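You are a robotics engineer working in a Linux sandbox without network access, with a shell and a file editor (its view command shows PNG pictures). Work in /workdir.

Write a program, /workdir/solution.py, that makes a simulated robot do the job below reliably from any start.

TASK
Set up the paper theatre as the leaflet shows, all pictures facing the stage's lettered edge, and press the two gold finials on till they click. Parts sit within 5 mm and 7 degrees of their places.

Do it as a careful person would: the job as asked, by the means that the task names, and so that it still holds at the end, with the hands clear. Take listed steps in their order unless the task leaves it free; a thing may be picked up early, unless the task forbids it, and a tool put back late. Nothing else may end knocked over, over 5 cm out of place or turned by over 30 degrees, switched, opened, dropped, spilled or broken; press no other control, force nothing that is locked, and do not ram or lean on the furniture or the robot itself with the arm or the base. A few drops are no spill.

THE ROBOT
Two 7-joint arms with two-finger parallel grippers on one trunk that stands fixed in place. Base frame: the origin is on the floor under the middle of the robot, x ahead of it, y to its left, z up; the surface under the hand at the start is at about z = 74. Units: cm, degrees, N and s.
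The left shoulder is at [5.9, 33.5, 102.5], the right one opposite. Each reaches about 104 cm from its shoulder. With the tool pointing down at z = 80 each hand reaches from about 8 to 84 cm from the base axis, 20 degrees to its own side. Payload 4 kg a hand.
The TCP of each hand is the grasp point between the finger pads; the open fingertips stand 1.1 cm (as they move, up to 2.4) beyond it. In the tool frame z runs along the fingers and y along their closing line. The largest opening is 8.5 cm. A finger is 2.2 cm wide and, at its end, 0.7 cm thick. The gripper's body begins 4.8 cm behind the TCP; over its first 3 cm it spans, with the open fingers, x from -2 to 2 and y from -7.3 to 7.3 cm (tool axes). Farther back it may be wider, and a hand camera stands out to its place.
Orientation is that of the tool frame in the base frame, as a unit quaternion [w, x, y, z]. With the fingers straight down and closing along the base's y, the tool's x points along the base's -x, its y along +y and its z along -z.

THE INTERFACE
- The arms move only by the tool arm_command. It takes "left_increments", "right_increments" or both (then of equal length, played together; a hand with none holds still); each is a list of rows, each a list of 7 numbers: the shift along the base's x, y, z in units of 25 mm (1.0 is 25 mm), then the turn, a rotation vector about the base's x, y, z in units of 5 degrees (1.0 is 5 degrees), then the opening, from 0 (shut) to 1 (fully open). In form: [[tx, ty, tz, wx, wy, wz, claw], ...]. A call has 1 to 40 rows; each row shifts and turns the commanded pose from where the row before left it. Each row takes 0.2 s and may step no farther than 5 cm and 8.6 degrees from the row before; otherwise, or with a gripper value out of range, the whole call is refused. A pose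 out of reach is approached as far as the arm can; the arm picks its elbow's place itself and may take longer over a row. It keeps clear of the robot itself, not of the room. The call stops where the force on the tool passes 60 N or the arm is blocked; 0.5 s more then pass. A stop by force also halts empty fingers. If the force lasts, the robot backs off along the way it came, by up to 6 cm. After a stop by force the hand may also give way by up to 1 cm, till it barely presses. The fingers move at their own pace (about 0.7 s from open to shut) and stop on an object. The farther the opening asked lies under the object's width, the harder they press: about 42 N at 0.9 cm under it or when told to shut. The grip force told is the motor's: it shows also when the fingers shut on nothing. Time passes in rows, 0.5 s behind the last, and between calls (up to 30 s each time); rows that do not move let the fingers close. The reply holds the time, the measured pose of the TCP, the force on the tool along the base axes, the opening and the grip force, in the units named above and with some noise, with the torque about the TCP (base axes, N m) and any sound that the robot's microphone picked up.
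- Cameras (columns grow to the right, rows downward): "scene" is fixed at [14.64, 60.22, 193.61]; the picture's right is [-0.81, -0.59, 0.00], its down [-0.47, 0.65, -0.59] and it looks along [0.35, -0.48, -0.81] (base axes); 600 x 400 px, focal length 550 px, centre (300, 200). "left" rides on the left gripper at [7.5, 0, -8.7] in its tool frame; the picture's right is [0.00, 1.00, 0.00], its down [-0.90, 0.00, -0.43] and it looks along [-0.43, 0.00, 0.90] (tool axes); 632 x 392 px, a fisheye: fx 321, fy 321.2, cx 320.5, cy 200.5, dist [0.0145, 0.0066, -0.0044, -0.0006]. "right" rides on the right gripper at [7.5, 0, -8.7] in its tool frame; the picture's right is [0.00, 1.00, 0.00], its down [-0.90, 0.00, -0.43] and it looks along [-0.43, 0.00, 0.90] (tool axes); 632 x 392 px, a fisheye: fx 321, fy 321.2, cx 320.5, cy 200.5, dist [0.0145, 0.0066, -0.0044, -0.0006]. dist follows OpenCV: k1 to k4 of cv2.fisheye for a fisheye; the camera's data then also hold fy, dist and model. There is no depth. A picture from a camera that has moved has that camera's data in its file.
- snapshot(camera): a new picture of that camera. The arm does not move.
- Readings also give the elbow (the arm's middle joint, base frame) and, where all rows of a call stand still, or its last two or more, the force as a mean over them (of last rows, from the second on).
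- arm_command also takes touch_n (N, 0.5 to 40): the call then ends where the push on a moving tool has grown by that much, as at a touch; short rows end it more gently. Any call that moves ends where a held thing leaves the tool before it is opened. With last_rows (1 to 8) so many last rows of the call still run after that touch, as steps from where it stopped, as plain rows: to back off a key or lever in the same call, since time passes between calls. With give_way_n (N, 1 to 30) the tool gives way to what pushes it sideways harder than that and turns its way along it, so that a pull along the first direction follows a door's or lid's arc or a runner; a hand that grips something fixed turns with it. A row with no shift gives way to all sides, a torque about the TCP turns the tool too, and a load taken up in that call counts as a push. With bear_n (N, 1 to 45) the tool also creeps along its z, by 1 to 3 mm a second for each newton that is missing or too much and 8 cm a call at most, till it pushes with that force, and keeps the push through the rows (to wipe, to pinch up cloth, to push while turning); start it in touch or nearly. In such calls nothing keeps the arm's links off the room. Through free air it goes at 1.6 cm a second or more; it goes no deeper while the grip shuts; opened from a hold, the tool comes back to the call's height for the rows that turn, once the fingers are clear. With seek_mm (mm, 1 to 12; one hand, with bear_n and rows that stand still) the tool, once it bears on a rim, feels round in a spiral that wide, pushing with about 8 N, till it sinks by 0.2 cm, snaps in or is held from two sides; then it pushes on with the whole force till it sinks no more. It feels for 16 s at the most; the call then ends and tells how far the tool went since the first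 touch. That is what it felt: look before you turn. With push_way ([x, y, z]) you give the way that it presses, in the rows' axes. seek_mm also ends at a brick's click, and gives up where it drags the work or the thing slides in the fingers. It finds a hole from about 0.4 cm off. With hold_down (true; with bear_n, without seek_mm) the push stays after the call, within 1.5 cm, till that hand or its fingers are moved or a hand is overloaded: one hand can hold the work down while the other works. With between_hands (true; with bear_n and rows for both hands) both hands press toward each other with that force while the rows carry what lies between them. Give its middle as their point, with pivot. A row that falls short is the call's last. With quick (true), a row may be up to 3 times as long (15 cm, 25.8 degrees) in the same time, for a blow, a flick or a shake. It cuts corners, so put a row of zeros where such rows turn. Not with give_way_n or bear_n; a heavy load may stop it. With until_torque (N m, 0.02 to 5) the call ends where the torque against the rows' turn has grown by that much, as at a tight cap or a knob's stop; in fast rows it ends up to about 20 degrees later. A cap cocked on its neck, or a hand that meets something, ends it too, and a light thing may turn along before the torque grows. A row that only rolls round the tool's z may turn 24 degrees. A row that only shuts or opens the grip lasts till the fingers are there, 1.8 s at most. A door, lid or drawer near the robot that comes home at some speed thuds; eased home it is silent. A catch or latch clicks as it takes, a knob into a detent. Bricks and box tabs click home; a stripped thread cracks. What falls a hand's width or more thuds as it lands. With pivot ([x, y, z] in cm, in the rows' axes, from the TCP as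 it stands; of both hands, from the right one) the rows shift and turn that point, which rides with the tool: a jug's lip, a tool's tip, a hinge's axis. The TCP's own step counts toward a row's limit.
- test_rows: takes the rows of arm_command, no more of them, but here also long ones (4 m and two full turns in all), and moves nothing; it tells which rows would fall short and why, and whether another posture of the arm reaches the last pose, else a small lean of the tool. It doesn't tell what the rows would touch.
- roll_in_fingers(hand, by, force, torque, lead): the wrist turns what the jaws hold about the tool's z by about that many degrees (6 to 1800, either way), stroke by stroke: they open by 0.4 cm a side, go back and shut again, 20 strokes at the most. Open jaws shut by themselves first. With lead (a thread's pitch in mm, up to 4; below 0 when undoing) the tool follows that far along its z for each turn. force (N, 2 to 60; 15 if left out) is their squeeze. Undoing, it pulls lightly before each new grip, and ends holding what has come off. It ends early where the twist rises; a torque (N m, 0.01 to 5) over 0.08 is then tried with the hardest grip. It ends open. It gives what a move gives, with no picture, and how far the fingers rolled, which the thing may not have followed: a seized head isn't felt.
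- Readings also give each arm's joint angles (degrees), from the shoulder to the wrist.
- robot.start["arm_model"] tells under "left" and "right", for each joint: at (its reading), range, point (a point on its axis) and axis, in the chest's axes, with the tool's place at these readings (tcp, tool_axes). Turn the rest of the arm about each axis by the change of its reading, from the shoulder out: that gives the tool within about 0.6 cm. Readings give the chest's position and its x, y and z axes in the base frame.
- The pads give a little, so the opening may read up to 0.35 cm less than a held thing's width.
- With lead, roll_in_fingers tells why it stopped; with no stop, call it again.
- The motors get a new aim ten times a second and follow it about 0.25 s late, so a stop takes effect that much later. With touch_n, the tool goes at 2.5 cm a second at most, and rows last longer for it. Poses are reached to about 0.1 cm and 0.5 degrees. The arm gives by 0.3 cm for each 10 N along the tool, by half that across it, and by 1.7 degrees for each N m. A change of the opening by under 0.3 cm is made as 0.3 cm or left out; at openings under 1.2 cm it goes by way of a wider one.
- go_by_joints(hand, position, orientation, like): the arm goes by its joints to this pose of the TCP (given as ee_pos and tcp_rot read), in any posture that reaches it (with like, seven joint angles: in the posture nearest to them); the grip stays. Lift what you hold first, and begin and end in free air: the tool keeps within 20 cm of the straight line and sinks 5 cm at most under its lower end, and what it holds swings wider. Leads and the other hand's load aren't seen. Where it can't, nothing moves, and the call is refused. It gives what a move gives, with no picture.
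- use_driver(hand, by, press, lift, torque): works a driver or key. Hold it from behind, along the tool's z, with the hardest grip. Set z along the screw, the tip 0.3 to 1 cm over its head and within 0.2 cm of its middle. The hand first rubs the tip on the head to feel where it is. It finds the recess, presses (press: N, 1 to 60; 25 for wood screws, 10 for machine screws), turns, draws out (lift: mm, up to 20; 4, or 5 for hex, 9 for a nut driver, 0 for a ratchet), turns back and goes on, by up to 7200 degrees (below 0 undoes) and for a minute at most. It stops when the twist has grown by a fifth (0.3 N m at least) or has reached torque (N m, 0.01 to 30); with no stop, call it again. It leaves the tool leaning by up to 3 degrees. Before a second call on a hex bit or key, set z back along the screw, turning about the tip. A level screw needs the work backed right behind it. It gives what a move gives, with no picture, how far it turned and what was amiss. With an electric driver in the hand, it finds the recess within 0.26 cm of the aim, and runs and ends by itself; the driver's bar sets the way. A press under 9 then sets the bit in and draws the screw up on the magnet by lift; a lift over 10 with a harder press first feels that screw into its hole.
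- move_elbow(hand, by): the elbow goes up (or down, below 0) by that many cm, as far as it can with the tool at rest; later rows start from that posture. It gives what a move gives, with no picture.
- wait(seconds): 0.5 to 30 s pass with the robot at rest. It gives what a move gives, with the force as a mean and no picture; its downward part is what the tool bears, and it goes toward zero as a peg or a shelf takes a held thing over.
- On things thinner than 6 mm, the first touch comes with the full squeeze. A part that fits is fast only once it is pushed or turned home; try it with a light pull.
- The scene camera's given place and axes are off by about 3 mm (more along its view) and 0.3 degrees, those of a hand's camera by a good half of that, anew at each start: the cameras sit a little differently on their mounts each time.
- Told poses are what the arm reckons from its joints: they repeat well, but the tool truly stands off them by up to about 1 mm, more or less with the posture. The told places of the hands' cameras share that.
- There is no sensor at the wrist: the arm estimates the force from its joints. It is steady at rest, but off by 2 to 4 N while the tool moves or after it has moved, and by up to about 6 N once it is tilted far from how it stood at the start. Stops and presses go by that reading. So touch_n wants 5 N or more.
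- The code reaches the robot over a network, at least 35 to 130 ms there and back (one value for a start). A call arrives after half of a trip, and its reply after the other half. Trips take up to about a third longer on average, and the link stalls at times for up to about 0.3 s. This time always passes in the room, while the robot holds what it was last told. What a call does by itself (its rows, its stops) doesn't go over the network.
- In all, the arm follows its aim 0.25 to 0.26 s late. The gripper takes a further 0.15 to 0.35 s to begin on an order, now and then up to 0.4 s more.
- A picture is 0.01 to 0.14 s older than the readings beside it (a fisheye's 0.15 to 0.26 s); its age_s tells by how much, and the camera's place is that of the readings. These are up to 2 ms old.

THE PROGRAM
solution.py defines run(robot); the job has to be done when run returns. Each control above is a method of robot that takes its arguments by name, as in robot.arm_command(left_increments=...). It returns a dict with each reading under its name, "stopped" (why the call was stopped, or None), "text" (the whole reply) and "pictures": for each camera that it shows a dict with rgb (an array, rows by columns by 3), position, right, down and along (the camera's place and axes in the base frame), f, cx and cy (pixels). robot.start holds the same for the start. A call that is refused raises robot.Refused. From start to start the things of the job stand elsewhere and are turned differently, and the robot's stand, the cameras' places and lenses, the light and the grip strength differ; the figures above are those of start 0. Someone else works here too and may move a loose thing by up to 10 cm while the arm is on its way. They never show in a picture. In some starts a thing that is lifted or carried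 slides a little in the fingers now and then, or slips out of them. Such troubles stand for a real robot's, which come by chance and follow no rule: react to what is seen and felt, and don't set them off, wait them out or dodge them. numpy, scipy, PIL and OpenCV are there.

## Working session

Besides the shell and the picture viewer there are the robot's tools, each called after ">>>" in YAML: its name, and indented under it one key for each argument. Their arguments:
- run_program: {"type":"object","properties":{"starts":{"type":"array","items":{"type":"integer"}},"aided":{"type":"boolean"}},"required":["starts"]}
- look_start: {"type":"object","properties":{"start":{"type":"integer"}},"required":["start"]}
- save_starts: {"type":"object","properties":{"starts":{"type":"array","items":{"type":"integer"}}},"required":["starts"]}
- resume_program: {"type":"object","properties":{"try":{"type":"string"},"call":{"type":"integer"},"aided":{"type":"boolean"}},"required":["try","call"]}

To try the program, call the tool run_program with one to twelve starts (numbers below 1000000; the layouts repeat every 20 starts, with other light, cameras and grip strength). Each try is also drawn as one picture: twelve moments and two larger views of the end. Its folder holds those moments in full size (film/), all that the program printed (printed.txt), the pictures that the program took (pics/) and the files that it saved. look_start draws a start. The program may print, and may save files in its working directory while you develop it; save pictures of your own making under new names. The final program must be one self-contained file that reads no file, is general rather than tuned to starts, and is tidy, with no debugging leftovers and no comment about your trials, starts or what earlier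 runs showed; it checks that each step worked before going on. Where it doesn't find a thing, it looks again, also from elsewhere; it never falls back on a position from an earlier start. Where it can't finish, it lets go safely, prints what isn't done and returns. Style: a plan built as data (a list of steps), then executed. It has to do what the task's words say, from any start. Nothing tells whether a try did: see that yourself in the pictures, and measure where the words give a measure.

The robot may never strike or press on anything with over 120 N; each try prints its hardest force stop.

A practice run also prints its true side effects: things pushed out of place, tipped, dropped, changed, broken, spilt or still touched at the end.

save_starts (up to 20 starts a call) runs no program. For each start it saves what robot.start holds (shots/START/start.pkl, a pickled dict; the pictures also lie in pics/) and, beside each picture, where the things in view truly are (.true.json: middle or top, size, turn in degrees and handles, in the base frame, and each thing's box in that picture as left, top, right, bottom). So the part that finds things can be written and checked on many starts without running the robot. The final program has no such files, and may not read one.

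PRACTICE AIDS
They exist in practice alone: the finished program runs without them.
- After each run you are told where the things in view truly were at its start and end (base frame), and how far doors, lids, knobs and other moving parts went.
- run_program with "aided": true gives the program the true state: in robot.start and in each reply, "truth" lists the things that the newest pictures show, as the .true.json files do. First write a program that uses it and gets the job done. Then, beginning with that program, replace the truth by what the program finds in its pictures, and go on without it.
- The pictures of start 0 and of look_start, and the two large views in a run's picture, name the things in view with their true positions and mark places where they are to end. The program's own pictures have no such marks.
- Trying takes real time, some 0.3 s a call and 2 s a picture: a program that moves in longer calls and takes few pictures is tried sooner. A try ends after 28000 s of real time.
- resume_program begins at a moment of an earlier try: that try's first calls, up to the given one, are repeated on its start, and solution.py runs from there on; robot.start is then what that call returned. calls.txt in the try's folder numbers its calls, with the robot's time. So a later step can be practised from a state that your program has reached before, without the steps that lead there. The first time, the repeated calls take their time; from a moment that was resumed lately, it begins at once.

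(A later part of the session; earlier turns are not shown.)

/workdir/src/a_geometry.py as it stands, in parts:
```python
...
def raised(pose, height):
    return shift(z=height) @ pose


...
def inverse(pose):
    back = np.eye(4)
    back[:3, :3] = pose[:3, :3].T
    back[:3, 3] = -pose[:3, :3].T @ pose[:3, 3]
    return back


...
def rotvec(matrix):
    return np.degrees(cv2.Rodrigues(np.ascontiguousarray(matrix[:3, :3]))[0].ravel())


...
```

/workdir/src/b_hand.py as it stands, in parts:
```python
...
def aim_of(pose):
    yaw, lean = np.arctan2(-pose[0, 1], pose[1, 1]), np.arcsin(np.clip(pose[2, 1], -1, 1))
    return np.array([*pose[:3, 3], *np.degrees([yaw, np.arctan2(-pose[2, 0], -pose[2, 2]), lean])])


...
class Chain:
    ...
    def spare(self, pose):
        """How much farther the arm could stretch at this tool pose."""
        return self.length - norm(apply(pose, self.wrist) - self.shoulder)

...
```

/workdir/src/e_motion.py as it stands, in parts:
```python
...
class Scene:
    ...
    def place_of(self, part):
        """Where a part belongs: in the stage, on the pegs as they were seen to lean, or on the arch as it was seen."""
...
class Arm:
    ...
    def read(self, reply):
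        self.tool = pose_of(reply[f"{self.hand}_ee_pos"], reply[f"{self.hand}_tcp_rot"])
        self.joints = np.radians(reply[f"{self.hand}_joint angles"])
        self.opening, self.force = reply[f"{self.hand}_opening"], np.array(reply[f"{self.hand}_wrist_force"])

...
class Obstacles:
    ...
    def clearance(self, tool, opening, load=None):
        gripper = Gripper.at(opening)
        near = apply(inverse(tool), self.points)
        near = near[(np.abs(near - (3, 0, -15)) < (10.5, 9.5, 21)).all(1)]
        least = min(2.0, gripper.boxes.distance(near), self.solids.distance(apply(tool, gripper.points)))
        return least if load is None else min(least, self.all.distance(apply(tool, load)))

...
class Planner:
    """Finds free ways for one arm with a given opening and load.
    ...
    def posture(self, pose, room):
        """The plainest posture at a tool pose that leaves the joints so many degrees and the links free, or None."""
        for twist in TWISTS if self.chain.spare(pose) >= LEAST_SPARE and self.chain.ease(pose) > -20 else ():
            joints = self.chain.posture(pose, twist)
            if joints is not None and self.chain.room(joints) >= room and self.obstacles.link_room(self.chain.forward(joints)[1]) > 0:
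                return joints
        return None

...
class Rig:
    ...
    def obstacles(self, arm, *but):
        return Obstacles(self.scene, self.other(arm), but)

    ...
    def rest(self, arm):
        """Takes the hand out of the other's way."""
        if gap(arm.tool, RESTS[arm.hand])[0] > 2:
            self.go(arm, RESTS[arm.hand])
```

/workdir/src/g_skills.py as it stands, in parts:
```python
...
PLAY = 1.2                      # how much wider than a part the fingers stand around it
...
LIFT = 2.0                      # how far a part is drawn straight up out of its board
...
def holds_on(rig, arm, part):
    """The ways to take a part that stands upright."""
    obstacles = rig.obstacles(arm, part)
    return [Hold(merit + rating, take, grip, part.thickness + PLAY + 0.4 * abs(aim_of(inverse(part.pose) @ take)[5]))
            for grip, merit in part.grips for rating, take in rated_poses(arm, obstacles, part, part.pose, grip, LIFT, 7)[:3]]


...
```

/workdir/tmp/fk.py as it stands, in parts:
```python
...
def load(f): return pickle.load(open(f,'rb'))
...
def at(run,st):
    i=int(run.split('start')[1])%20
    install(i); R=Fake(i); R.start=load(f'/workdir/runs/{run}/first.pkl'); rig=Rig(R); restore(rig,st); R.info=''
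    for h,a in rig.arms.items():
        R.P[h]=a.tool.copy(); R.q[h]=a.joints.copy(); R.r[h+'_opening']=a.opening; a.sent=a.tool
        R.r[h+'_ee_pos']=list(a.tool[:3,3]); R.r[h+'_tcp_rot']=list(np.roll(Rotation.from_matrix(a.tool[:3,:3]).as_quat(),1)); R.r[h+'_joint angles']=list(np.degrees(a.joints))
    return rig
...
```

```bash
cd /workdir; cat > tmp/t12.py <<'E'
exec(open('/workdir/tmp/fk.py').read())
def explain(rig,arm,part):
    holds=holds_on(rig,arm,part); print('holds',len(holds))
    others=rig.obstacles(arm,part); pl=Planner(arm,others,part.thickness+PLAY); place=rig.scene.place_of(part)
    for grip,merit in part.grips:
        s=f'{aim_of(grip)} m{merit:.1f} |'
        for pose,rise in ((part.pose,LIFT),(place,part.depth+1)):
            for variant,cost in part.variants:
                if cost>2: continue
                tool=pose@variant@grip; sp=arm.chain.spare(raised(tool,rise)); c=pl.clearance(tool); q=pl.posture(tool,10)
                s+=f' ({cost:.0f} sp{sp:.0f} c{c:.2f} {"-" if q is None else "q"})'
            s+=' |'
        print(s)
if __name__=='__main__':
  for run,f in (('026_start131','step09_c0149.pkl'),('026_start121','step09_c0220.pkl')):
    rig=at(run,load(f'/workdir/runs/{run}/{f}')); a=rig.arms['right']; rig.rest(rig.arms['left']); part=rig.scene.parts['pink flower']
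    for n in ('apple tree','tulip','cottage'):
        p=rig.scene.parts[n]; d=inverse(rig.scene.place_of(p))@p.pose; print(n,d[:3,3],rotvec(d))
    explain(rig,a,part)
E
python3 tmp/t12.py; sed -n 1,200p src/d_parts.py | grep -n "class CutOut" 
```

```text
apple tree [-0.   0.   0.2] [2.8 0.2 0. ]
tulip [-0.  -0.1  0.2] [-1.7  0.1 -0. ]
cottage [ 0.  0. -0.] [-0.7 -0.1 -0.1]
holds 73
[  0.5   0.    6.9  -0.  -40.    0. ] m1.4 | (0 sp14 c-2.01 q) (2 sp13 c-2.52 q) (2 sp15 c-1.58 q) | (0 sp9 c-0.54 q) (2 sp8 c-0.55 q) (2 sp10 c-0.49 q) |
[  0.4   0.    7.   -0.  -30.    0. ] m1.8 | (0 sp14 c-1.57 q) (2 sp13 c-1.79 q) (2 sp15 c-1.21 q) | (0 sp7 c-0.53 q) (2 sp6 c-0.55 q) (2 sp8 c-0.54 q) |
[  0.2   0.    7.1  -0.  -20.    0. ] m2.2 | (0 sp14 c-0.03 q) (2 sp13 c-0.06 q) (2 sp15 c0.01 q) | (0 sp4 c-0.46 q) (2 sp3 c-0.59 q) (2 sp5 c-0.57 q) |
[  0.1   0.    7.1  -0.  -10.    0. ] m2.6 | (0 sp13 c1.82 q) (2 sp12 c1.94 q) (2 sp14 c1.71 q) | (0 sp1 c-0.40 q) (2 sp0 c-0.55 q) (2 sp2 c-0.59 q) |
[-0.   0.   7.1 -0.   0.   0. ] m3.0 | (0 sp12 c1.91 q) (2 sp11 c2.00 q) (2 sp13 c1.80 q) | (0 sp-2 c-0.35 -) (2 sp-3 c-0.58 -) (2 sp-1 c-0.49 -) |
[-0.1  0.   7.1 -0.  10.   0. ] m2.6 | (0 sp11 c1.96 q) (2 sp10 c2.00 q) (2 sp12 c1.85 q) | (0 sp-5 c-0.39 -) (2 sp-6 c-0.57 -) (2 sp-4 c-0.58 -) |
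[-0.2  0.   7.1 -0.  20.   0. ] m2.2 | (0 sp10 c1.41 q) (2 sp8 c1.37 q) (2 sp11 c1.46 q) | (0 sp-8 c-0.46 -) (2 sp-9 c-0.45 -) (2 sp-7 c-0.59 -) |
[-0.4  0.   7.  -0.  30.   0. ] m1.8 | (0 sp8 c-0.21 q) (2 sp7 c-0.24 q) (2 sp9 c-0.18 q) | (0 sp-11 c-0.55 -) (2 sp-12 c-0.48 -) (2 sp-10 c-0.51 -) |
[-0.5  0.   6.9 -0.  40.   0. ] m1.4 | (0 sp6 c-0.96 q) (2 sp5 c-1.25 q) (2 sp7 c-0.74 q) | (0 sp-14 c-0.59 -) (2 sp-15 c-0.50 -) (2 sp-13 c-0.59 -) |
[ -0.5   0.    6.9 180.  -40.    0. ] m1.4 | (0 sp6 c1.81 q) (2 sp5 c1.92 q) (2 sp7 c1.70 q) | (0 sp-14 c-0.59 -) (2 sp-15 c-0.50 -) (2 sp-13 c-0.59 -) |
[ -0.4   0.    7.  180.  -30.    0. ] m1.8 | (0 sp8 c1.85 q) (2 sp7 c1.95 q) (2 sp9 c1.73 q) | (0 sp-11 c-0.55 -) (2 sp-12 c-0.48 -) (2 sp-10 c-0.51 -) |
[ -0.2   0.    7.1 180.  -20.    0. ] m2.2 | (0 sp10 c1.01 q) (2 sp8 c0.91 q) (2 sp11 c1.30 q) | (0 sp-8 c-0.46 -) (2 sp-9 c-0.45 -) (2 sp-7 c-0.59 -) |
[ -0.1   0.    7.1 180.  -10.    0. ] m2.6 | (0 sp11 c-0.21 q) (2 sp10 c-0.60 q) (2 sp12 c0.32 q) | (0 sp-5 c-0.39 -) (2 sp-6 c-0.57 -) (2 sp-4 c-0.58 -) |
[  0.   -0.    7.1 180.    0.    0. ] m3.0 | (0 sp12 c-0.21 q) (2 sp11 c-0.73 q) (2 sp13 c0.26 q) | (0 sp-2 c-0.35 -) (2 sp-3 c-0.58 -) (2 sp-1 c-0.49 -) |
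[  0.1  -0.    7.1 180.   10.    0. ] m2.6 | (0 sp13 c-0.21 q) (2 sp12 c-0.73 q) (2 sp14 c0.19 q) | (0 sp1 c-0.40 q) (2 sp0 c-0.55 q) (2 sp2 c-0.59 q) |
[  0.2  -0.    7.1 180.   20.    0. ] m2.2 | (0 sp14 c-0.35 q) (2 sp13 c-0.73 q) (2 sp15 c-0.24 q) | (0 sp4 c-0.46 q) (2 sp3 c-0.59 q) (2 sp5 c-0.57 q) |
[  0.4  -0.    7.  180.   30.    0. ] m1.8 | (0 sp14 c-1.57 q) (2 sp13 c-1.79 q) (2 sp15 c-1.21 q) | (0 sp7 c-0.84 q) (2 sp6 c-0.84 q) (2 sp8 c-0.84 q) |
[  0.5  -0.    6.9 180.   40.    0. ] m1.4 | (0 sp14 c-2.01 q) (2 sp13 c-2.52 q) (2 sp15 c-1.58 q) | (0 sp9 c-2.50 q) (2 sp8 c-2.25 q) (2 sp10 c-2.42 q) |
[  0.8   0.    7.4  -0.  -40.    0. ] m1.4 | (0 sp14 c-2.01 q) (2 sp13 c-2.53 q) (2 sp15 c-1.58 q) | (0 sp9 c-0.50 q) (2 sp8 c-0.54 q) (2 sp10 c-0.19 q) |
[  0.7   0.    7.5  -0.  -30.    0. ] m1.8 | (0 sp14 c-1.75 q) (2 sp13 c-1.80 q) (2 sp15 c-1.21 q) | (0 sp7 c-0.55 q) (2 sp6 c-0.53 q) (2 sp8 c-0.47 q) |
[  0.4   0.    7.6  -0.  -20.    0. ] m2.2 | (0 sp14 c-0.03 q) (2 sp12 c-0.06 q) (2 sp15 c0.01 q) | (0 sp4 c-0.52 q) (2 sp3 c-0.48 q) (2 sp5 c-0.56 q) |
[  0.2   0.    7.7  -0.  -10.    0. ] m2.6 | (0 sp13 c2.00 q) (2 sp12 c2.00 q) (2 sp14 c2.00 q) | (0 sp1 c-0.56 q) (2 sp0 c-0.42 q) (2 sp2 c-0.58 q) |
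[-0.   0.   7.7 -0.   0.   0. ] m3.0 | (0 sp12 c2.00 q) (2 sp11 c2.00 q) (2 sp13 c2.00 q) | (0 sp-2 c-0.54 -) (2 sp-3 c-0.31 -) (2 sp-1 c-0.49 -) |
[-0.2  0.   7.7 -0.  10.   0. ] m2.6 | (0 sp11 c2.00 q) (2 sp10 c2.00 q) (2 sp12 c2.00 q) | (0 sp-5 c-0.57 -) (2 sp-6 c-0.41 -) (2 sp-4 c-0.50 -) |
[-0.4  0.   7.6 -0.  20.   0. ] m2.2 | (0 sp9 c1.56 q) (2 sp8 c1.54 q) (2 sp11 c1.58 q) | (0 sp-8 c-0.56 -) (2 sp-9 c-0.50 -) (2 sp-7 c-0.46 -) |
[-0.7  0.   7.5 -0.  30.   0. ] m1.8 | (0 sp8 c-0.21 q) (2 sp7 c-0.24 q) (2 sp9 c-0.18 q) | (0 sp-11 c-0.48 -) (2 sp-12 c-0.53 -) (2 sp-11 c-0.56 -) |
[-0.8  0.   7.4 -0.  40.   0. ] m1.4 | (0 sp6 c-0.96 q) (2 sp5 c-1.25 q) (2 sp7 c-0.74 q) | (0 sp-14 c-0.59 -) (2 sp-15 c-0.57 -) (2 sp-14 c-0.51 -) |
[ -0.8   0.    7.4 180.  -40.    0. ] m1.4 | (0 sp6 c2.00 q) (2 sp5 c2.00 q) (2 sp7 c2.00 q) | (0 sp-14 c-0.59 -) (2 sp-15 c-0.57 -) (2 sp-14 c-0.51 -) |
[ -0.7   0.    7.5 180.  -30.    0. ] m1.8 | (0 sp8 c2.00 q) (2 sp7 c2.00 q) (2 sp9 c2.00 q) | (0 sp-12 c-0.48 -) (2 sp-12 c-0.53 -) (2 sp-11 c-0.56 -) |
[ -0.4   0.    7.6 180.  -20.    0. ] m2.2 | (0 sp9 c1.18 q) (2 sp8 c1.13 q) (2 sp11 c1.45 q) | (0 sp-8 c-0.56 -) (2 sp-9 c-0.50 -) (2 sp-7 c-0.46 -) |
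[ -0.2   0.    7.7 180.  -10.    0. ] m2.6 | (0 sp11 c0.05 q) (2 sp10 c-0.45 q) (2 sp12 c0.36 q) | (0 sp-5 c-0.57 -) (2 sp-6 c-0.41 -) (2 sp-4 c-0.50 -) |
[  0.   -0.    7.7 180.    0.    0. ] m3.0 | (0 sp12 c-0.21 q) (2 sp11 c-0.73 q) (2 sp13 c0.29 q) | (0 sp-2 c-0.54 -) (2 sp-3 c-0.31 -) (2 sp-1 c-0.49 -) |
[  0.2  -0.    7.7 180.   10.    0. ] m2.6 | (0 sp13 c-0.21 q) (2 sp12 c-0.73 q) (2 sp14 c0.22 q) | (0 sp1 c-0.56 q) (2 sp0 c-0.42 q) (2 sp2 c-0.58 q) |
[  0.4  -0.    7.6 180.   20.    0. ] m2.2 | (0 sp14 c-0.21 q) (2 sp12 c-0.73 q) (2 sp15 c0.01 q) | (0 sp4 c-0.52 q) (2 sp3 c-0.48 q) (2 sp5 c-0.56 q) |
[  0.7  -0.    7.5 180.   30.    0. ] m1.8 | (0 sp14 c-1.75 q) (2 sp13 c-1.80 q) (2 sp15 c-1.21 q) | (0 sp7 c-0.69 q) (2 sp6 c-0.69 q) (2 sp8 c-0.69 q) |
[  0.8  -0.    7.4 180.   40.    0. ] m1.4 | (0 sp14 c-2.01 q) (2 sp13 c-2.53 q) (2 sp15 c-1.58 q) | (0 sp9 c-2.43 q) (2 sp8 c-2.24 q) (2 sp10 c-2.41 q) |
[  1.2   0.    7.9  -0.  -40.    0. ] m1.0 | (0 sp14 c-2.01 q) (2 sp13 c-2.53 q) (2 sp15 c-1.54 q) | (0 sp9 c-0.19 q) (2 sp8 c-0.41 q) (2 sp10 c0.04 q) |
[  1.    0.    8.1  -0.  -30.    0. ] m1.4 | (0 sp14 c-1.75 q) (2 sp13 c-2.07 q) (2 sp15 c-1.21 q) | (0 sp7 c-0.52 q) (2 sp6 c-0.58 q) (2 sp8 c-0.15 q) |
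[  0.7   0.    8.2  -0.  -20.    0. ] m1.9 | (0 sp14 c-0.03 q) (2 sp12 c-0.06 q) (2 sp15 c0.01 q) | (0 sp4 c-0.55 q) (2 sp3 c-0.55 q) (2 sp5 c-0.42 q) |
[  0.3   0.    8.3  -0.  -10.    0. ] m2.3 | (0 sp13 c2.00 q) (2 sp12 c2.00 q) (2 sp14 c2.00 q) | (0 sp1 c-0.51 q) (2 sp0 c-0.59 q) (2 sp2 c-0.59 q) |
[-0.   0.   8.3 -0.   0.   0. ] m2.7 | (0 sp12 c2.00 q) (2 sp11 c2.00 q) (2 sp13 c2.00 q) | (0 sp-2 c-0.41 -) (2 sp-3 c-0.59 -) (2 sp-1 c-0.59 -) |
[-0.3  0.   8.3 -0.  10.   0. ] m2.3 | (0 sp11 c2.00 q) (2 sp10 c2.00 q) (2 sp12 c2.00 q) | (0 sp-5 c-0.42 -) (2 sp-6 c-0.59 -) (2 sp-4 c-0.59 -) |
[-0.7  0.   8.2 -0.  20.   0. ] m1.9 | (0 sp9 c1.69 q) (2 sp8 c1.66 q) (2 sp10 c1.74 q) | (0 sp-9 c-0.50 -) (2 sp-9 c-0.51 -) (2 sp-8 c-0.60 -) |
[-1.   0.   8.1 -0.  30.   0. ] m1.4 | (0 sp8 c-0.07 q) (2 sp6 c-0.10 q) (2 sp9 c-0.04 q) | (0 sp-12 c-0.55 -) (2 sp-13 c-0.49 -) (2 sp-11 c-0.42 -) |
[-1.2  0.   7.9 -0.  40.   0. ] m1.0 | (0 sp6 c-0.96 q) (2 sp5 c-1.25 q) (2 sp7 c-0.73 q) | (0 sp-15 c-0.54 -) (2 sp-15 c-0.60 -) (2 sp-14 c-0.28 -) |
[ -1.2   0.    7.9 180.  -40.    0. ] m1.0 | (0 sp6 c2.00 q) (2 sp5 c2.00 q) (2 sp7 c2.00 q) | (0 sp-15 c-0.54 -) (2 sp-16 c-0.60 -) (2 sp-14 c-0.28 -) |
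[ -1.    0.    8.1 180.  -30.    0. ] m1.4 | (0 sp8 c2.00 q) (2 sp6 c2.00 q) (2 sp9 c2.00 q) | (0 sp-12 c-0.55 -) (2 sp-13 c-0.49 -) (2 sp-11 c-0.42 -) |
[ -0.7   0.    8.2 180.  -20.    0. ] m1.9 | (0 sp9 c1.44 q) (2 sp8 c1.35 q) (2 sp10 c1.69 q) | (0 sp-9 c-0.50 -) (2 sp-9 c-0.51 -) (2 sp-8 c-0.60 -) |
[ -0.3   0.    8.3 180.  -10.    0. ] m2.3 | (0 sp11 c0.05 q) (2 sp9 c-0.29 q) (2 sp12 c0.61 q) | (0 sp-5 c-0.42 -) (2 sp-6 c-0.59 -) (2 sp-4 c-0.59 -) |
[  0.   -0.    8.3 180.    0.    0. ] m2.7 | (0 sp12 c-0.21 q) (2 sp11 c-0.73 q) (2 sp13 c0.29 q) | (0 sp-2 c-0.41 -) (2 sp-3 c-0.59 -) (2 sp-1 c-0.59 -) |
[  0.3  -0.    8.3 180.   10.    0. ] m2.3 | (0 sp13 c-0.21 q) (2 sp12 c-0.73 q) (2 sp14 c0.26 q) | (0 sp1 c-0.51 q) (2 sp0 c-0.59 q) (2 sp2 c-0.59 q) |
[  0.7  -0.    8.2 180.   20.    0. ] m1.9 | (0 sp14 c-0.21 q) (2 sp12 c-0.73 q) (2 sp15 c0.01 q) | (0 sp4 c-0.55 q) (2 sp3 c-0.55 q) (2 sp5 c-0.42 q) |
[  1.   -0.    8.1 180.   30.    0. ] m1.4 | (0 sp14 c-1.75 q) (2 sp13 c-2.07 q) (2 sp15 c-1.21 q) | (0 sp7 c-0.52 q) (2 sp6 c-0.58 q) (2 sp8 c-0.27 q) |
[  1.2  -0.    7.9 180.   40.    0. ] m1.0 | (0 sp14 c-2.01 q) (2 sp13 c-2.53 q) (2 sp15 c-1.54 q) | (0 sp9 c-1.99 q) (2 sp8 c-1.99 q) (2 sp10 c-1.99 q) |
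[  1.6   0.    8.3  -0.  -40.    0. ] m0.3 | (0 sp14 c-2.01 q) (2 sp13 c-2.53 q) (2 sp15 c-1.54 q) | (0 sp9 c0.00 q) (2 sp8 c-0.20 q) (2 sp10 c0.35 q) |
[  1.3   0.    8.6  -0.  -30.    0. ] m0.8 | (0 sp14 c-1.75 q) (2 sp13 c-2.12 q) (2 sp15 c-1.21 q) | (0 sp7 c-0.21 q) (2 sp6 c-0.49 q) (2 sp8 c0.07 q) |
[  0.9   0.    8.8  -0.  -20.    0. ] m1.2 | (0 sp13 c-0.03 q) (2 sp12 c-0.06 q) (2 sp15 c0.01 q) | (0 sp4 c-0.50 q) (2 sp3 c-0.59 q) (2 sp5 c-0.12 q) |
[  0.4   0.    8.9  -0.  -10.    0. ] m1.6 | (0 sp13 c2.00 q) (2 sp12 c2.00 q) (2 sp14 c2.00 q) | (0 sp1 c-0.57 q) (2 sp0 c-0.44 q) (2 sp2 c-0.28 q) |
[-0.   0.   8.9 -0.   0.   0. ] m2.0 | (0 sp12 c2.00 q) (2 sp11 c2.00 q) (2 sp13 c2.00 q) | (0 sp-2 c-0.59 -) (2 sp-3 c-0.33 -) (2 sp-1 c-0.36 -) |
[-0.4  0.   8.9 -0.  10.   0. ] m1.6 | (0 sp11 c2.00 q) (2 sp9 c2.00 q) (2 sp12 c2.00 q) | (0 sp-5 c-0.56 -) (2 sp-6 c-0.36 -) (2 sp-4 c-0.36 -) |
[-0.9  0.   8.8 -0.  20.   0. ] m1.2 | (0 sp9 c2.00 q) (2 sp8 c1.96 q) (2 sp10 c2.00 q) | (0 sp-9 c-0.57 -) (2 sp-10 c-0.55 -) (2 sp-8 c-0.30 -) |
[-1.3  0.   8.6 -0.  30.   0. ] m0.8 | (0 sp7 c-0.07 q) (2 sp6 c-0.09 q) (2 sp8 c-0.04 q) | (0 sp-12 c-0.49 -) (2 sp-13 c-0.59 -) (2 sp-11 c-0.19 -) |
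[-1.6  0.   8.3 -0.  40.   0. ] m0.3 | (0 sp5 c-0.96 q) (2 sp5 c-1.25 q) (2 sp6 c-0.71 q) | (0 sp-15 c-0.32 -) (2 sp-16 c-0.57 -) (2 sp-14 c0.04 -) |
[ -1.6   0.    8.3 180.  -40.    0. ] m0.3 | (0 sp5 c2.00 q) (2 sp5 c2.00 q) (2 sp6 c2.00 q) | (0 sp-15 c-0.32 -) (2 sp-16 c-0.57 -) (2 sp-14 c0.04 -) |
[ -1.3   0.    8.6 180.  -30.    0. ] m0.8 | (0 sp7 c2.00 q) (2 sp6 c2.00 q) (2 sp8 c2.00 q) | (0 sp-12 c-0.49 -) (2 sp-13 c-0.59 -) (2 sp-11 c-0.19 -) |
[ -0.9   0.    8.8 180.  -20.    0. ] m1.2 | (0 sp9 c1.57 q) (2 sp8 c1.51 q) (2 sp10 c1.84 q) | (0 sp-9 c-0.57 -) (2 sp-10 c-0.55 -) (2 sp-8 c-0.30 -) |
[ -0.4   0.    8.9 180.  -10.    0. ] m1.6 | (0 sp11 c0.05 q) (2 sp9 c-0.29 q) (2 sp12 c0.64 q) | (0 sp-5 c-0.56 -) (2 sp-6 c-0.36 -) (2 sp-4 c-0.36 -) |
[  0.   -0.    8.9 180.    0.    0. ] m2.0 | (0 sp12 c-0.21 q) (2 sp11 c-0.57 q) (2 sp13 c0.32 q) | (0 sp-2 c-0.59 -) (2 sp-3 c-0.33 -) (2 sp-1 c-0.36 -) |
[  0.4  -0.    8.9 180.   10.    0. ] m1.6 | (0 sp13 c-0.21 q) (2 sp12 c-0.73 q) (2 sp14 c0.26 q) | (0 sp1 c-0.57 q) (2 sp0 c-0.44 q) (2 sp2 c-0.28 q) |
[  0.9  -0.    8.8 180.   20.    0. ] m1.2 | (0 sp13 c-0.21 q) (2 sp12 c-0.73 q) (2 sp15 c0.01 q) | (0 sp4 c-0.50 q) (2 sp3 c-0.59 q) (2 sp5 c-0.12 q) |
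[  1.3  -0.    8.6 180.   30.    0. ] m0.8 | (0 sp14 c-1.75 q) (2 sp13 c-2.12 q) (2 sp15 c-1.21 q) | (0 sp7 c-0.21 q) (2 sp6 c-0.49 q) (2 sp8 c0.07 q) |
[  1.6  -0.    8.3 180.   40.    0. ] m0.3 | (0 sp14 c-2.01 q) (2 sp13 c-2.53 q) (2 sp15 c-1.54 q) | (0 sp9 c-1.39 q) (2 sp8 c-1.39 q) (2 sp10 c-1.39 q) |
[  2.    0.    8.8  -0.  -40.    0. ] m-0.3 | (0 sp14 c-2.01 q) (2 sp12 c-2.53 q) (2 sp15 c-1.51 q) | (0 sp9 c0.33 q) (2 sp8 c0.16 q) (2 sp10 c0.64 q) |
[  1.6   0.    9.1  -0.  -30.    0. ] m0.1 | (0 sp14 c-1.75 q) (2 sp12 c-2.37 q) (2 sp15 c-1.21 q) | (0 sp7 c0.00 q) (2 sp6 c-0.14 q) (2 sp8 c0.38 q) |
[  1.1   0.    9.3  -0.  -20.    0. ] m0.6 | (0 sp13 c-0.03 q) (2 sp12 c-0.06 q) (2 sp15 c0.01 q) | (0 sp4 c-0.19 q) (2 sp3 c-0.48 q) (2 sp5 c0.16 q) |
[  0.5   0.    9.5  -0.  -10.    0. ] m1.0 | (0 sp13 c2.00 q) (2 sp11 c2.00 q) (2 sp14 c2.00 q) | (0 sp1 c-0.37 q) (2 sp0 c-0.59 -) (2 sp2 c0.03 q) |
[-0.   0.   9.5 -0.   0.   0. ] m1.4 | (0 sp12 c2.00 q) (2 sp10 c2.00 q) (2 sp13 c2.00 q) | (0 sp-2 c-0.46 -) (2 sp-3 c-0.51 -) (2 sp-1 c-0.04 -) |
[-0.5  0.   9.5 -0.  10.   0. ] m1.0 | (0 sp10 c2.00 q) (2 sp9 c2.00 q) (2 sp12 c2.00 q) | (0 sp-6 c-0.46 -) (2 sp-7 c-0.56 -) (2 sp-5 c-0.05 -) |
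[-1.1  0.   9.3 -0.  20.   0. ] m0.6 | (0 sp9 c2.00 q) (2 sp8 c2.00 q) (2 sp10 c2.00 q) | (0 sp-9 c-0.39 -) (2 sp-10 c-0.58 -) (2 sp-8 c0.01 -) |
[-1.6  0.   9.1 -0.  30.   0. ] m0.1 | (0 sp7 c-0.07 q) (2 sp6 c-0.09 q) (2 sp8 c-0.04 q) | (0 sp-12 c-0.26 -) (2 sp-13 c-0.54 -) (2 sp-11 c0.12 -) |
[-2.   0.   8.8 -0.  40.   0. ] m-0.3 | (0 sp5 c-0.95 q) (2 sp4 c-1.25 q) (2 sp6 c-0.69 q) | (0 sp-15 c-0.01 -) (2 sp-16 c-0.27 -) (2 sp-15 c0.30 -) |
[ -2.    0.    8.8 180.  -40.    0. ] m-0.3 | (0 sp5 c2.00 q) (2 sp4 c2.00 q) (2 sp6 c2.00 q) | (0 sp-15 c-0.01 -) (2 sp-16 c-0.27 -) (2 sp-15 c0.30 -) |
[ -1.6   0.    9.1 180.  -30.    0. ] m0.1 | (0 sp7 c2.00 q) (2 sp6 c2.00 q) (2 sp8 c2.00 q) | (0 sp-12 c-0.26 -) (2 sp-13 c-0.54 -) (2 sp-11 c0.12 -) |
[ -1.1   0.    9.3 180.  -20.    0. ] m0.6 | (0 sp9 c1.88 q) (2 sp8 c1.81 q) (2 sp10 c2.00 q) | (0 sp-9 c-0.39 -) (2 sp-10 c-0.58 -) (2 sp-8 c0.01 -) |
[ -0.5   0.    9.5 180.  -10.    0. ] m1.0 | (0 sp10 c0.05 q) (2 sp9 c-0.22 q) (2 sp12 c0.67 q) | (0 sp-6 c-0.46 -) (2 sp-7 c-0.56 -) (2 sp-5 c-0.05 -) |
[  0.   -0.    9.5 180.    0.    0. ] m1.4 | (0 sp12 c0.05 q) (2 sp10 c-0.57 q) (2 sp13 c0.45 q) | (0 sp-2 c-0.46 -) (2 sp-3 c-0.51 -) (2 sp-1 c-0.04 -) |
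[  0.5  -0.    9.5 180.   10.    0. ] m1.0 | (0 sp13 c-0.21 q) (2 sp11 c-0.73 q) (2 sp14 c0.29 q) | (0 sp1 c-0.37 q) (2 sp0 c-0.59 -) (2 sp2 c0.03 q) |
[  1.1  -0.    9.3 180.   20.    0. ] m0.6 | (0 sp13 c-0.21 q) (2 sp12 c-0.73 q) (2 sp15 c0.01 q) | (0 sp4 c-0.19 q) (2 sp3 c-0.48 q) (2 sp5 c0.16 q) |
[  1.6  -0.    9.1 180.   30.    0. ] m0.1 | (0 sp14 c-1.75 q) (2 sp12 c-2.37 q) (2 sp15 c-1.21 q) | (0 sp7 c0.00 q) (2 sp6 c-0.14 q) (2 sp8 c0.38 q) |
[  2.   -0.    8.8 180.   40.    0. ] m-0.3 | (0 sp13 c-2.01 q) (2 sp12 c-2.53 q) (2 sp15 c-1.51 q) | (0 sp9 c-1.12 q) (2 sp8 c-1.12 q) (2 sp10 c-1.12 q) |
apple tree [ 0.  -0.   0.2] [ 1.  -0.3 -0. ]
tulip [-0.  -0.1  0. ] [-3.2 -0.1  0. ]
cottage [0.1 0.  0. ] [ 0.3 -0.3  0. ]
holds 83
[  0.5   0.    6.9  -0.  -40.    0. ] m1.4 | (0 sp14 c-2.01 q) (2 sp13 c-2.52 q) (2 sp15 c-1.58 q) | (0 sp-5 c-0.45 -) (2 sp-6 c-0.57 -) (2 sp-5 c-0.23 -) |
[  0.4   0.    7.   -0.  -30.    0. ] m1.8 | (0 sp15 c-1.57 q) (2 sp14 c-1.79 q) (2 sp16 c-1.21 q) | (0 sp-1 c-0.58 -) (2 sp-2 c-0.57 -) (2 sp-1 c-0.51 -) |
[  0.2   0.    7.1  -0.  -20.    0. ] m2.2 | (0 sp15 c-0.03 q) (2 sp14 c-0.06 q) (2 sp17 c0.01 q) | (0 sp3 c-0.59 q) (2 sp3 c-0.56 q) (2 sp4 c-0.54 q) |
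[  0.1   0.    7.1  -0.  -10.    0. ] m2.6 | (0 sp16 c2.00 q) (2 sp14 c2.00 q) (2 sp17 c2.00 q) | (0 sp8 c-0.59 q) (2 sp7 c-0.52 q) (2 sp8 c-0.54 q) |
[-0.   0.   7.1 -0.   0.   0. ] m3.0 | (0 sp16 c2.00 q) (2 sp14 c2.00 q) (2 sp17 c2.00 q) | (0 sp13 c-0.60 q) (2 sp12 c-0.40 q) (2 sp13 c-0.47 q) |
[-0.1  0.   7.1 -0.  10.   0. ] m2.6 | (0 sp15 c2.00 q) (2 sp14 c2.00 q) (2 sp16 c2.00 q) | (0 sp18 c-0.60 q) (2 sp17 c-0.50 q) (2 sp18 c-0.47 q) |
[-0.2  0.   7.1 -0.  20.   0. ] m2.2 | (0 sp15 c2.00 q) (2 sp13 c2.00 q) (2 sp16 c2.00 q) | (0 sp23 c-0.50 q) (2 sp22 c-0.53 q) (2 sp23 c-0.51 q) |
[-0.4  0.   7.  -0.  30.   0. ] m1.8 | (0 sp14 c2.00 q) (2 sp12 c2.00 q) (2 sp15 c2.00 q) | (0 sp28 c-0.42 q) (2 sp27 c-0.50 q) (2 sp28 c-0.58 q) |
[-0.5  0.   6.9 -0.  40.   0. ] m1.4 | (0 sp12 c2.00 q) (2 sp11 c2.00 q) (2 sp13 c2.00 q) | (0 sp32 c-0.55 q) (2 sp31 c-0.58 q) (2 sp32 c-0.58 q) |
[ -0.5   0.    6.9 180.  -40.    0. ] m1.4 | (0 sp12 c2.00 q) (2 sp11 c2.00 q) (2 sp13 c2.00 q) | (0 sp32 c-0.55 q) (2 sp31 c-0.58 q) (2 sp32 c-0.58 q) |
[ -0.4   0.    7.  180.  -30.    0. ] m1.8 | (0 sp14 c2.00 q) (2 sp12 c2.00 q) (2 sp15 c2.00 q) | (0 sp28 c-0.42 q) (2 sp27 c-0.50 q) (2 sp28 c-0.58 q) |
[ -0.2   0.    7.1 180.  -20.    0. ] m2.2 | (0 sp14 c1.01 q) (2 sp13 c0.91 q) (2 sp16 c1.30 q) | (0 sp23 c-0.50 q) (2 sp22 c-0.53 q) (2 sp23 c-0.51 q) |
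[ -0.1   0.    7.1 180.  -10.    0. ] m2.6 | (0 sp15 c-0.21 q) (2 sp14 c-0.60 q) (2 sp16 c0.32 q) | (0 sp18 c-0.60 q) (2 sp17 c-0.50 q) (2 sp18 c-0.47 q) |
[  0.   -0.    7.1 180.    0.    0. ] m3.0 | (0 sp16 c-0.21 q) (2 sp14 c-0.73 q) (2 sp17 c0.26 q) | (0 sp13 c-0.60 q) (2 sp12 c-0.40 q) (2 sp13 c-0.47 q) |
[  0.1  -0.    7.1 180.   10.    0. ] m2.6 | (0 sp16 c-0.21 q) (2 sp14 c-0.73 q) (2 sp17 c0.19 q) | (0 sp8 c-0.59 q) (2 sp7 c-0.52 q) (2 sp8 c-0.54 q) |
[  0.2  -0.    7.1 180.   20.    0. ] m2.2 | (0 sp15 c-0.35 q) (2 sp14 c-0.73 q) (2 sp17 c-0.24 q) | (0 sp3 c-0.59 q) (2 sp3 c-0.56 q) (2 sp3 c-0.54 q) |
[  0.4  -0.    7.  180.   30.    0. ] m1.8 | (0 sp15 c-1.57 q) (2 sp14 c-1.79 q) (2 sp16 c-1.21 q) | (0 sp-1 c-0.69 -) (2 sp-2 c-0.68 -) (2 sp-1 c-0.68 -) |
[  0.5  -0.    6.9 180.   40.    0. ] m1.4 | (0 sp14 c-2.01 q) (2 sp13 c-2.52 q) (2 sp15 c-1.58 q) | (0 sp-5 c-2.31 -) (2 sp-6 c-2.31 -) (2 sp-5 c-2.31 -) |
[  0.8   0.    7.4  -0.  -40.    0. ] m1.4 | (0 sp14 c-2.01 q) (2 sp13 c-2.53 q) (2 sp15 c-1.58 q) | (0 sp-6 c-0.26 -) (2 sp-6 c-0.46 -) (2 sp-5 c-0.01 -) |
[  0.7   0.    7.5  -0.  -30.    0. ] m1.8 | (0 sp15 c-1.75 q) (2 sp14 c-1.80 q) (2 sp16 c-1.21 q) | (0 sp-2 c-0.50 -) (2 sp-2 c-0.55 -) (2 sp-1 c-0.19 -) |
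[  0.4   0.    7.6  -0.  -20.    0. ] m2.2 | (0 sp15 c-0.03 q) (2 sp14 c-0.06 q) (2 sp16 c0.01 q) | (0 sp3 c-0.60 q) (2 sp2 c-0.57 q) (2 sp3 c-0.44 q) |
[  0.2   0.    7.7  -0.  -10.    0. ] m2.6 | (0 sp16 c2.00 q) (2 sp14 c2.00 q) (2 sp17 c2.00 q) | (0 sp8 c-0.46 q) (2 sp7 c-0.53 q) (2 sp8 c-0.60 q) |
[-0.   0.   7.7 -0.   0.   0. ] m3.0 | (0 sp15 c2.00 q) (2 sp14 c2.00 q) (2 sp17 c2.00 q) | (0 sp13 c-0.38 q) (2 sp12 c-0.55 q) (2 sp13 c-0.58 q) |
[-0.2  0.   7.7 -0.  10.   0. ] m2.6 | (0 sp15 c2.00 q) (2 sp14 c2.00 q) (2 sp16 c2.00 q) | (0 sp18 c-0.39 q) (2 sp17 c-0.55 q) (2 sp18 c-0.59 q) |
[-0.4  0.   7.6 -0.  20.   0. ] m2.2 | (0 sp14 c2.00 q) (2 sp13 c2.00 q) (2 sp16 c2.00 q) | (0 sp23 c-0.56 q) (2 sp22 c-0.45 q) (2 sp23 c-0.58 q) |
[-0.7  0.   7.5 -0.  30.   0. ] m1.8 | (0 sp13 c2.00 q) (2 sp12 c2.00 q) (2 sp14 c2.00 q) | (0 sp28 c-0.58 q) (2 sp27 c-0.44 q) (2 sp28 c-0.47 q) |
[-0.8  0.   7.4 -0.  40.   0. ] m1.4 | (0 sp12 c2.00 q) (2 sp11 c2.00 q) (2 sp13 c2.00 q) | (0 sp32 c-0.59 q) (2 sp32 c-0.54 q) (2 sp33 c-0.34 q) |
[ -0.8   0.    7.4 180.  -40.    0. ] m1.4 | (0 sp12 c2.00 q) (2 sp11 c2.00 q) (2 sp13 c2.00 q) | (0 sp32 c-0.59 q) (2 sp32 c-0.54 q) (2 sp33 c-0.34 q) |
[ -0.7   0.    7.5 180.  -30.    0. ] m1.8 | (0 sp13 c2.00 q) (2 sp12 c2.00 q) (2 sp14 c2.00 q) | (0 sp28 c-0.58 q) (2 sp27 c-0.44 q) (2 sp28 c-0.47 q) |
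[ -0.4   0.    7.6 180.  -20.    0. ] m2.2 | (0 sp14 c1.18 q) (2 sp13 c1.13 q) (2 sp16 c1.45 q) | (0 sp23 c-0.56 q) (2 sp22 c-0.45 q) (2 sp23 c-0.58 q) |
[ -0.2   0.    7.7 180.  -10.    0. ] m2.6 | (0 sp15 c0.05 q) (2 sp14 c-0.45 q) (2 sp16 c0.36 q) | (0 sp18 c-0.39 q) (2 sp17 c-0.55 q) (2 sp18 c-0.59 q) |
[  0.   -0.    7.7 180.    0.    0. ] m3.0 | (0 sp15 c-0.21 q) (2 sp14 c-0.73 q) (2 sp17 c0.29 q) | (0 sp13 c-0.38 q) (2 sp12 c-0.55 q) (2 sp13 c-0.58 q) |
[  0.2  -0.    7.7 180.   10.    0. ] m2.6 | (0 sp15 c-0.21 q) (2 sp14 c-0.73 q) (2 sp17 c0.22 q) | (0 sp8 c-0.46 q) (2 sp7 c-0.53 q) (2 sp8 c-0.60 q) |
[  0.4  -0.    7.6 180.   20.    0. ] m2.2 | (0 sp15 c-0.21 q) (2 sp14 c-0.73 q) (2 sp16 c0.01 q) | (0 sp3 c-0.60 q) (2 sp2 c-0.57 q) (2 sp3 c-0.44 q) |
[  0.7  -0.    7.5 180.   30.    0. ] m1.8 | (0 sp15 c-1.75 q) (2 sp13 c-1.80 q) (2 sp16 c-1.21 q) | (0 sp-2 c-0.54 -) (2 sp-2 c-0.55 -) (2 sp-1 c-0.53 -) |
[  0.8  -0.    7.4 180.   40.    0. ] m1.4 | (0 sp14 c-2.01 q) (2 sp13 c-2.53 q) (2 sp15 c-1.58 q) | (0 sp-6 c-2.24 -) (2 sp-6 c-2.24 -) (2 sp-5 c-2.24 -) |
[  1.2   0.    7.9  -0.  -40.    0. ] m1.0 | (0 sp14 c-2.01 q) (2 sp13 c-2.53 q) (2 sp15 c-1.54 q) | (0 sp-6 c-0.05 -) (2 sp-6 c-0.28 -) (2 sp-6 c0.30 -) |
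[  1.    0.    8.1  -0.  -30.    0. ] m1.4 | (0 sp14 c-1.75 q) (2 sp13 c-2.07 q) (2 sp16 c-1.21 q) | (0 sp-2 c-0.25 -) (2 sp-2 c-0.49 -) (2 sp-2 c0.04 -) |
[  0.7   0.    8.2  -0.  -20.    0. ] m1.9 | (0 sp15 c-0.03 q) (2 sp14 c-0.06 q) (2 sp16 c0.01 q) | (0 sp3 c-0.46 q) (2 sp2 c-0.53 q) (2 sp3 c-0.13 q) |
[  0.3   0.    8.3  -0.  -10.    0. ] m2.3 | (0 sp15 c2.00 q) (2 sp14 c2.00 q) (2 sp17 c2.00 q) | (0 sp7 c-0.57 q) (2 sp7 c-0.46 q) (2 sp8 c-0.29 q) |
[-0.   0.   8.3 -0.   0.   0. ] m2.7 | (0 sp15 c2.00 q) (2 sp14 c2.00 q) (2 sp17 c2.00 q) | (0 sp12 c-0.56 q) (2 sp12 c-0.34 q) (2 sp13 c-0.37 q) |
[-0.3  0.   8.3 -0.  10.   0. ] m2.3 | (0 sp15 c2.00 q) (2 sp14 c2.00 q) (2 sp16 c2.00 q) | (0 sp18 c-0.59 q) (2 sp17 c-0.43 q) (2 sp18 c-0.38 q) |
[-0.7  0.   8.2 -0.  20.   0. ] m1.9 | (0 sp14 c2.00 q) (2 sp13 c2.00 q) (2 sp15 c2.00 q) | (0 sp23 c-0.58 q) (2 sp22 c-0.59 q) (2 sp23 c-0.33 q) |
[-1.   0.   8.1 -0.  30.   0. ] m1.4 | (0 sp13 c2.00 q) (2 sp12 c2.00 q) (2 sp14 c2.00 q) | (0 sp28 c-0.53 q) (2 sp27 c-0.57 q) (2 sp28 c-0.23 q) |
[-1.2  0.   7.9 -0.  40.   0. ] m1.0 | (0 sp12 c2.00 q) (2 sp11 c2.00 q) (2 sp13 c2.00 q) | (0 sp32 c-0.38 q) (2 sp32 c-0.56 q) (2 sp33 c-0.03 q) |
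[ -1.2   0.    7.9 180.  -40.    0. ] m1.0 | (0 sp12 c2.00 q) (2 sp11 c2.00 q) (2 sp13 c2.00 q) | (0 sp32 c-0.38 q) (2 sp32 c-0.56 q) (2 sp33 c-0.03 q) |
[ -1.    0.    8.1 180.  -30.    0. ] m1.4 | (0 sp13 c2.00 q) (2 sp12 c2.00 q) (2 sp14 c2.00 q) | (0 sp28 c-0.53 q) (2 sp27 c-0.57 q) (2 sp28 c-0.23 q) |
[ -0.7   0.    8.2 180.  -20.    0. ] m1.9 | (0 sp14 c1.44 q) (2 sp13 c1.35 q) (2 sp15 c1.69 q) | (0 sp23 c-0.58 q) (2 sp22 c-0.59 q) (2 sp23 c-0.33 q) |
[ -0.3   0.    8.3 180.  -10.    0. ] m2.3 | (0 sp15 c0.05 q) (2 sp14 c-0.29 q) (2 sp16 c0.61 q) | (0 sp18 c-0.59 q) (2 sp17 c-0.43 q) (2 sp18 c-0.38 q) |
[  0.   -0.    8.3 180.    0.    0. ] m2.7 | (0 sp15 c-0.21 q) (2 sp14 c-0.73 q) (2 sp17 c0.29 q) | (0 sp12 c-0.56 q) (2 sp12 c-0.34 q) (2 sp13 c-0.37 q) |
[  0.3  -0.    8.3 180.   10.    0. ] m2.3 | (0 sp15 c-0.21 q) (2 sp14 c-0.73 q) (2 sp17 c0.26 q) | (0 sp7 c-0.57 q) (2 sp7 c-0.46 q) (2 sp8 c-0.29 q) |
[  0.7  -0.    8.2 180.   20.    0. ] m1.9 | (0 sp15 c-0.21 q) (2 sp14 c-0.73 q) (2 sp16 c0.01 q) | (0 sp3 c-0.46 q) (2 sp2 c-0.53 q) (2 sp3 c-0.13 q) |
[  1.   -0.    8.1 180.   30.    0. ] m1.4 | (0 sp14 c-1.75 q) (2 sp13 c-2.07 q) (2 sp16 c-1.21 q) | (0 sp-2 c-0.25 -) (2 sp-2 c-0.49 -) (2 sp-2 c-0.10 -) |
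[  1.2  -0.    7.9 180.   40.    0. ] m1.0 | (0 sp14 c-2.01 q) (2 sp13 c-2.53 q) (2 sp15 c-1.54 q) | (0 sp-6 c-1.86 -) (2 sp-6 c-1.85 -) (2 sp-6 c-1.85 -) |
[  1.6   0.    8.3  -0.  -40.    0. ] m0.3 | (0 sp13 c-2.01 q) (2 sp12 c-2.53 q) (2 sp14 c-1.54 q) | (0 sp-6 c0.27 -) (2 sp-7 c0.03 -) (2 sp-6 c0.62 -) |
[  1.3   0.    8.6  -0.  -30.    0. ] m0.8 | (0 sp14 c-1.75 q) (2 sp13 c-2.12 q) (2 sp15 c-1.21 q) | (0 sp-2 c0.01 -) (2 sp-3 c-0.31 -) (2 sp-2 c0.35 -) |
[  0.9   0.    8.8  -0.  -20.    0. ] m1.2 | (0 sp15 c-0.03 q) (2 sp14 c-0.06 q) (2 sp16 c0.01 q) | (0 sp2 c-0.21 q) (2 sp2 c-0.50 q) (2 sp3 c0.15 q) |
[  0.4   0.    8.9  -0.  -10.    0. ] m1.6 | (0 sp15 c2.00 q) (2 sp14 c2.00 q) (2 sp17 c2.00 q) | (0 sp7 c-0.39 q) (2 sp7 c-0.60 q) (2 sp8 c0.02 q) |
[-0.   0.   8.9 -0.   0.   0. ] m2.0 | (0 sp15 c2.00 q) (2 sp14 c2.00 q) (2 sp17 c2.00 q) | (0 sp12 c-0.47 q) (2 sp12 c-0.60 q) (2 sp13 c-0.05 q) |
[-0.4  0.   8.9 -0.  10.   0. ] m1.6 | (0 sp15 c2.00 q) (2 sp14 c2.00 q) (2 sp16 c2.00 q) | (0 sp18 c-0.48 q) (2 sp17 c-0.59 q) (2 sp18 c-0.06 q) |
[-0.9  0.   8.8 -0.  20.   0. ] m1.2 | (0 sp14 c2.00 q) (2 sp13 c2.00 q) (2 sp15 c2.00 q) | (0 sp23 c-0.42 q) (2 sp22 c-0.60 q) (2 sp23 c-0.01 q) |
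[-1.3  0.   8.6 -0.  30.   0. ] m0.8 | (0 sp13 c2.00 q) (2 sp12 c2.00 q) (2 sp14 c2.00 q) | (0 sp28 c-0.30 q) (2 sp27 c-0.60 q) (2 sp29 c0.09 q) |
[-1.6  0.   8.3 -0.  40.   0. ] m0.3 | (0 sp12 c2.00 q) (2 sp11 c2.00 q) (2 sp13 c2.00 q) | (0 sp33 c-0.07 q) (2 sp32 c-0.33 q) (2 sp33 c0.24 q) |
[ -1.6   0.    8.3 180.  -40.    0. ] m0.3 | (0 sp12 c2.00 q) (2 sp11 c2.00 q) (2 sp13 c2.00 q) | (0 sp33 c-0.07 q) (2 sp32 c-0.33 q) (2 sp33 c0.24 q) |
[ -1.3   0.    8.6 180.  -30.    0. ] m0.8 | (0 sp13 c2.00 q) (2 sp12 c2.00 q) (2 sp14 c2.00 q) | (0 sp28 c-0.30 q) (2 sp27 c-0.60 q) (2 sp29 c0.09 q) |
[ -0.9   0.    8.8 180.  -20.    0. ] m1.2 | (0 sp14 c1.57 q) (2 sp13 c1.51 q) (2 sp15 c1.84 q) | (0 sp23 c-0.42 q) (2 sp22 c-0.60 q) (2 sp23 c-0.01 q) |
[ -0.4   0.    8.9 180.  -10.    0. ] m1.6 | (0 sp15 c0.05 q) (2 sp13 c-0.29 q) (2 sp16 c0.64 q) | (0 sp18 c-0.48 q) (2 sp17 c-0.59 q) (2 sp18 c-0.06 q) |
[  0.   -0.    8.9 180.    0.    0. ] m2.0 | (0 sp15 c-0.21 q) (2 sp14 c-0.57 q) (2 sp16 c0.32 q) | (0 sp12 c-0.47 q) (2 sp12 c-0.60 q) (2 sp13 c-0.05 q) |
[  0.4  -0.    8.9 180.   10.    0. ] m1.6 | (0 sp15 c-0.21 q) (2 sp14 c-0.73 q) (2 sp17 c0.26 q) | (0 sp7 c-0.39 q) (2 sp7 c-0.60 q) (2 sp8 c0.02 q) |
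[  0.9  -0.    8.8 180.   20.    0. ] m1.2 | (0 sp15 c-0.21 q) (2 sp14 c-0.73 q) (2 sp16 c0.01 q) | (0 sp2 c-0.21 q) (2 sp2 c-0.50 q) (2 sp3 c0.15 q) |
[  1.3  -0.    8.6 180.   30.    0. ] m0.8 | (0 sp14 c-1.75 q) (2 sp13 c-2.12 q) (2 sp15 c-1.21 q) | (0 sp-2 c0.01 -) (2 sp-3 c-0.31 -) (2 sp-2 c0.35 -) |
[  1.6  -0.    8.3 180.   40.    0. ] m0.3 | (0 sp13 c-2.01 q) (2 sp12 c-2.53 q) (2 sp14 c-1.54 q) | (0 sp-6 c-1.26 -) (2 sp-7 c-1.25 -) (2 sp-6 c-1.25 -) |
[  2.    0.    8.8  -0.  -40.    0. ] m-0.3 | (0 sp13 c-2.01 q) (2 sp12 c-2.53 q) (2 sp14 c-1.51 q) | (0 sp-7 c0.58 -) (2 sp-7 c0.23 -) (2 sp-7 c0.92 -) |
[  1.6   0.    9.1  -0.  -30.    0. ] m0.1 | (0 sp14 c-1.75 q) (2 sp13 c-2.37 q) (2 sp15 c-1.21 q) | (0 sp-3 c0.29 -) (2 sp-3 c0.01 -) (2 sp-2 c0.67 -) |
[  1.1   0.    9.3  -0.  -20.    0. ] m0.6 | (0 sp15 c-0.03 q) (2 sp14 c-0.06 q) (2 sp16 c0.01 q) | (0 sp2 c0.05 q) (2 sp2 c-0.29 q) (2 sp2 c0.46 q) |
[  0.5   0.    9.5  -0.  -10.    0. ] m1.0 | (0 sp15 c2.00 q) (2 sp14 c2.00 q) (2 sp16 c2.00 q) | (0 sp7 c-0.08 q) (2 sp6 c-0.48 q) (2 sp7 c0.34 q) |
[-0.   0.   9.5 -0.   0.   0. ] m1.4 | (0 sp15 c2.00 q) (2 sp14 c2.00 q) (2 sp16 c2.00 q) | (0 sp12 c-0.16 q) (2 sp12 c-0.57 q) (2 sp13 c0.26 q) |
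[-0.5  0.   9.5 -0.  10.   0. ] m1.0 | (0 sp15 c2.00 q) (2 sp13 c2.00 q) (2 sp16 c2.00 q) | (0 sp17 c-0.17 q) (2 sp17 c-0.58 q) (2 sp18 c0.25 q) |
[-1.1  0.   9.3 -0.  20.   0. ] m0.6 | (0 sp14 c2.00 q) (2 sp13 c2.00 q) (2 sp15 c2.00 q) | (0 sp23 c-0.11 q) (2 sp22 c-0.49 q) (2 sp23 c0.30 q) |
[-1.6  0.   9.1 -0.  30.   0. ] m0.1 | (0 sp13 c2.00 q) (2 sp12 c2.00 q) (2 sp14 c2.00 q) | (0 sp28 c0.01 q) (2 sp27 c-0.30 q) (2 sp29 c0.40 q) |
[-2.   0.   8.8 -0.  40.   0. ] m-0.3 | (0 sp12 c2.00 q) (2 sp11 c2.00 q) (2 sp13 c2.00 q) | (0 sp33 c0.20 q) (2 sp32 c-0.11 q) (2 sp33 c0.56 q) |
[ -2.    0.    8.8 180.  -40.    0. ] m-0.3 | (0 sp12 c2.00 q) (2 sp11 c2.00 q) (2 sp13 c2.00 q) | (0 sp33 c0.20 q) (2 sp32 c-0.11 q) (2 sp33 c0.56 q) |
[ -1.6   0.    9.1 180.  -30.    0. ] m0.1 | (0 sp13 c2.00 q) (2 sp12 c2.00 q) (2 sp14 c2.00 q) | (0 sp28 c0.01 q) (2 sp27 c-0.30 q) (2 sp29 c0.40 q) |
[ -1.1   0.    9.3 180.  -20.    0. ] m0.6 | (0 sp14 c1.88 q) (2 sp13 c1.81 q) (2 sp15 c2.00 q) | (0 sp23 c-0.11 q) (2 sp22 c-0.49 q) (2 sp23 c0.30 q) |
[ -0.5   0.    9.5 180.  -10.    0. ] m1.0 | (0 sp15 c0.05 q) (2 sp13 c-0.22 q) (2 sp16 c0.67 q) | (0 sp17 c-0.17 q) (2 sp17 c-0.58 q) (2 sp18 c0.25 q) |
[  0.   -0.    9.5 180.    0.    0. ] m1.4 | (0 sp15 c0.05 q) (2 sp14 c-0.57 q) (2 sp16 c0.45 q) | (0 sp12 c-0.16 q) (2 sp12 c-0.57 q) (2 sp13 c0.26 q) |
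[  0.5  -0.    9.5 180.   10.    0. ] m1.0 | (0 sp15 c-0.21 q) (2 sp14 c-0.73 q) (2 sp16 c0.29 q) | (0 sp7 c-0.08 q) (2 sp6 c-0.48 q) (2 sp7 c0.34 q) |
[  1.1  -0.    9.3 180.   20.    0. ] m0.6 | (0 sp15 c-0.21 q) (2 sp14 c-0.73 q) (2 sp16 c0.01 q) | (0 sp2 c0.05 q) (2 sp2 c-0.29 q) (2 sp2 c0.46 q) |
[  1.6  -0.    9.1 180.   30.    0. ] m0.1 | (0 sp14 c-1.75 q) (2 sp13 c-2.37 q) (2 sp15 c-1.21 q) | (0 sp-3 c0.29 -) (2 sp-3 c0.01 -) (2 sp-2 c0.67 -) |
[  2.   -0.    8.8 180.   40.    0. ] m-0.3 | (0 sp13 c-2.01 q) (2 sp12 c-2.53 q) (2 sp14 c-1.51 q) | (0 sp-7 c-0.94 -) (2 sp-7 c-0.94 -) (2 sp-7 c-0.94 -) |
```

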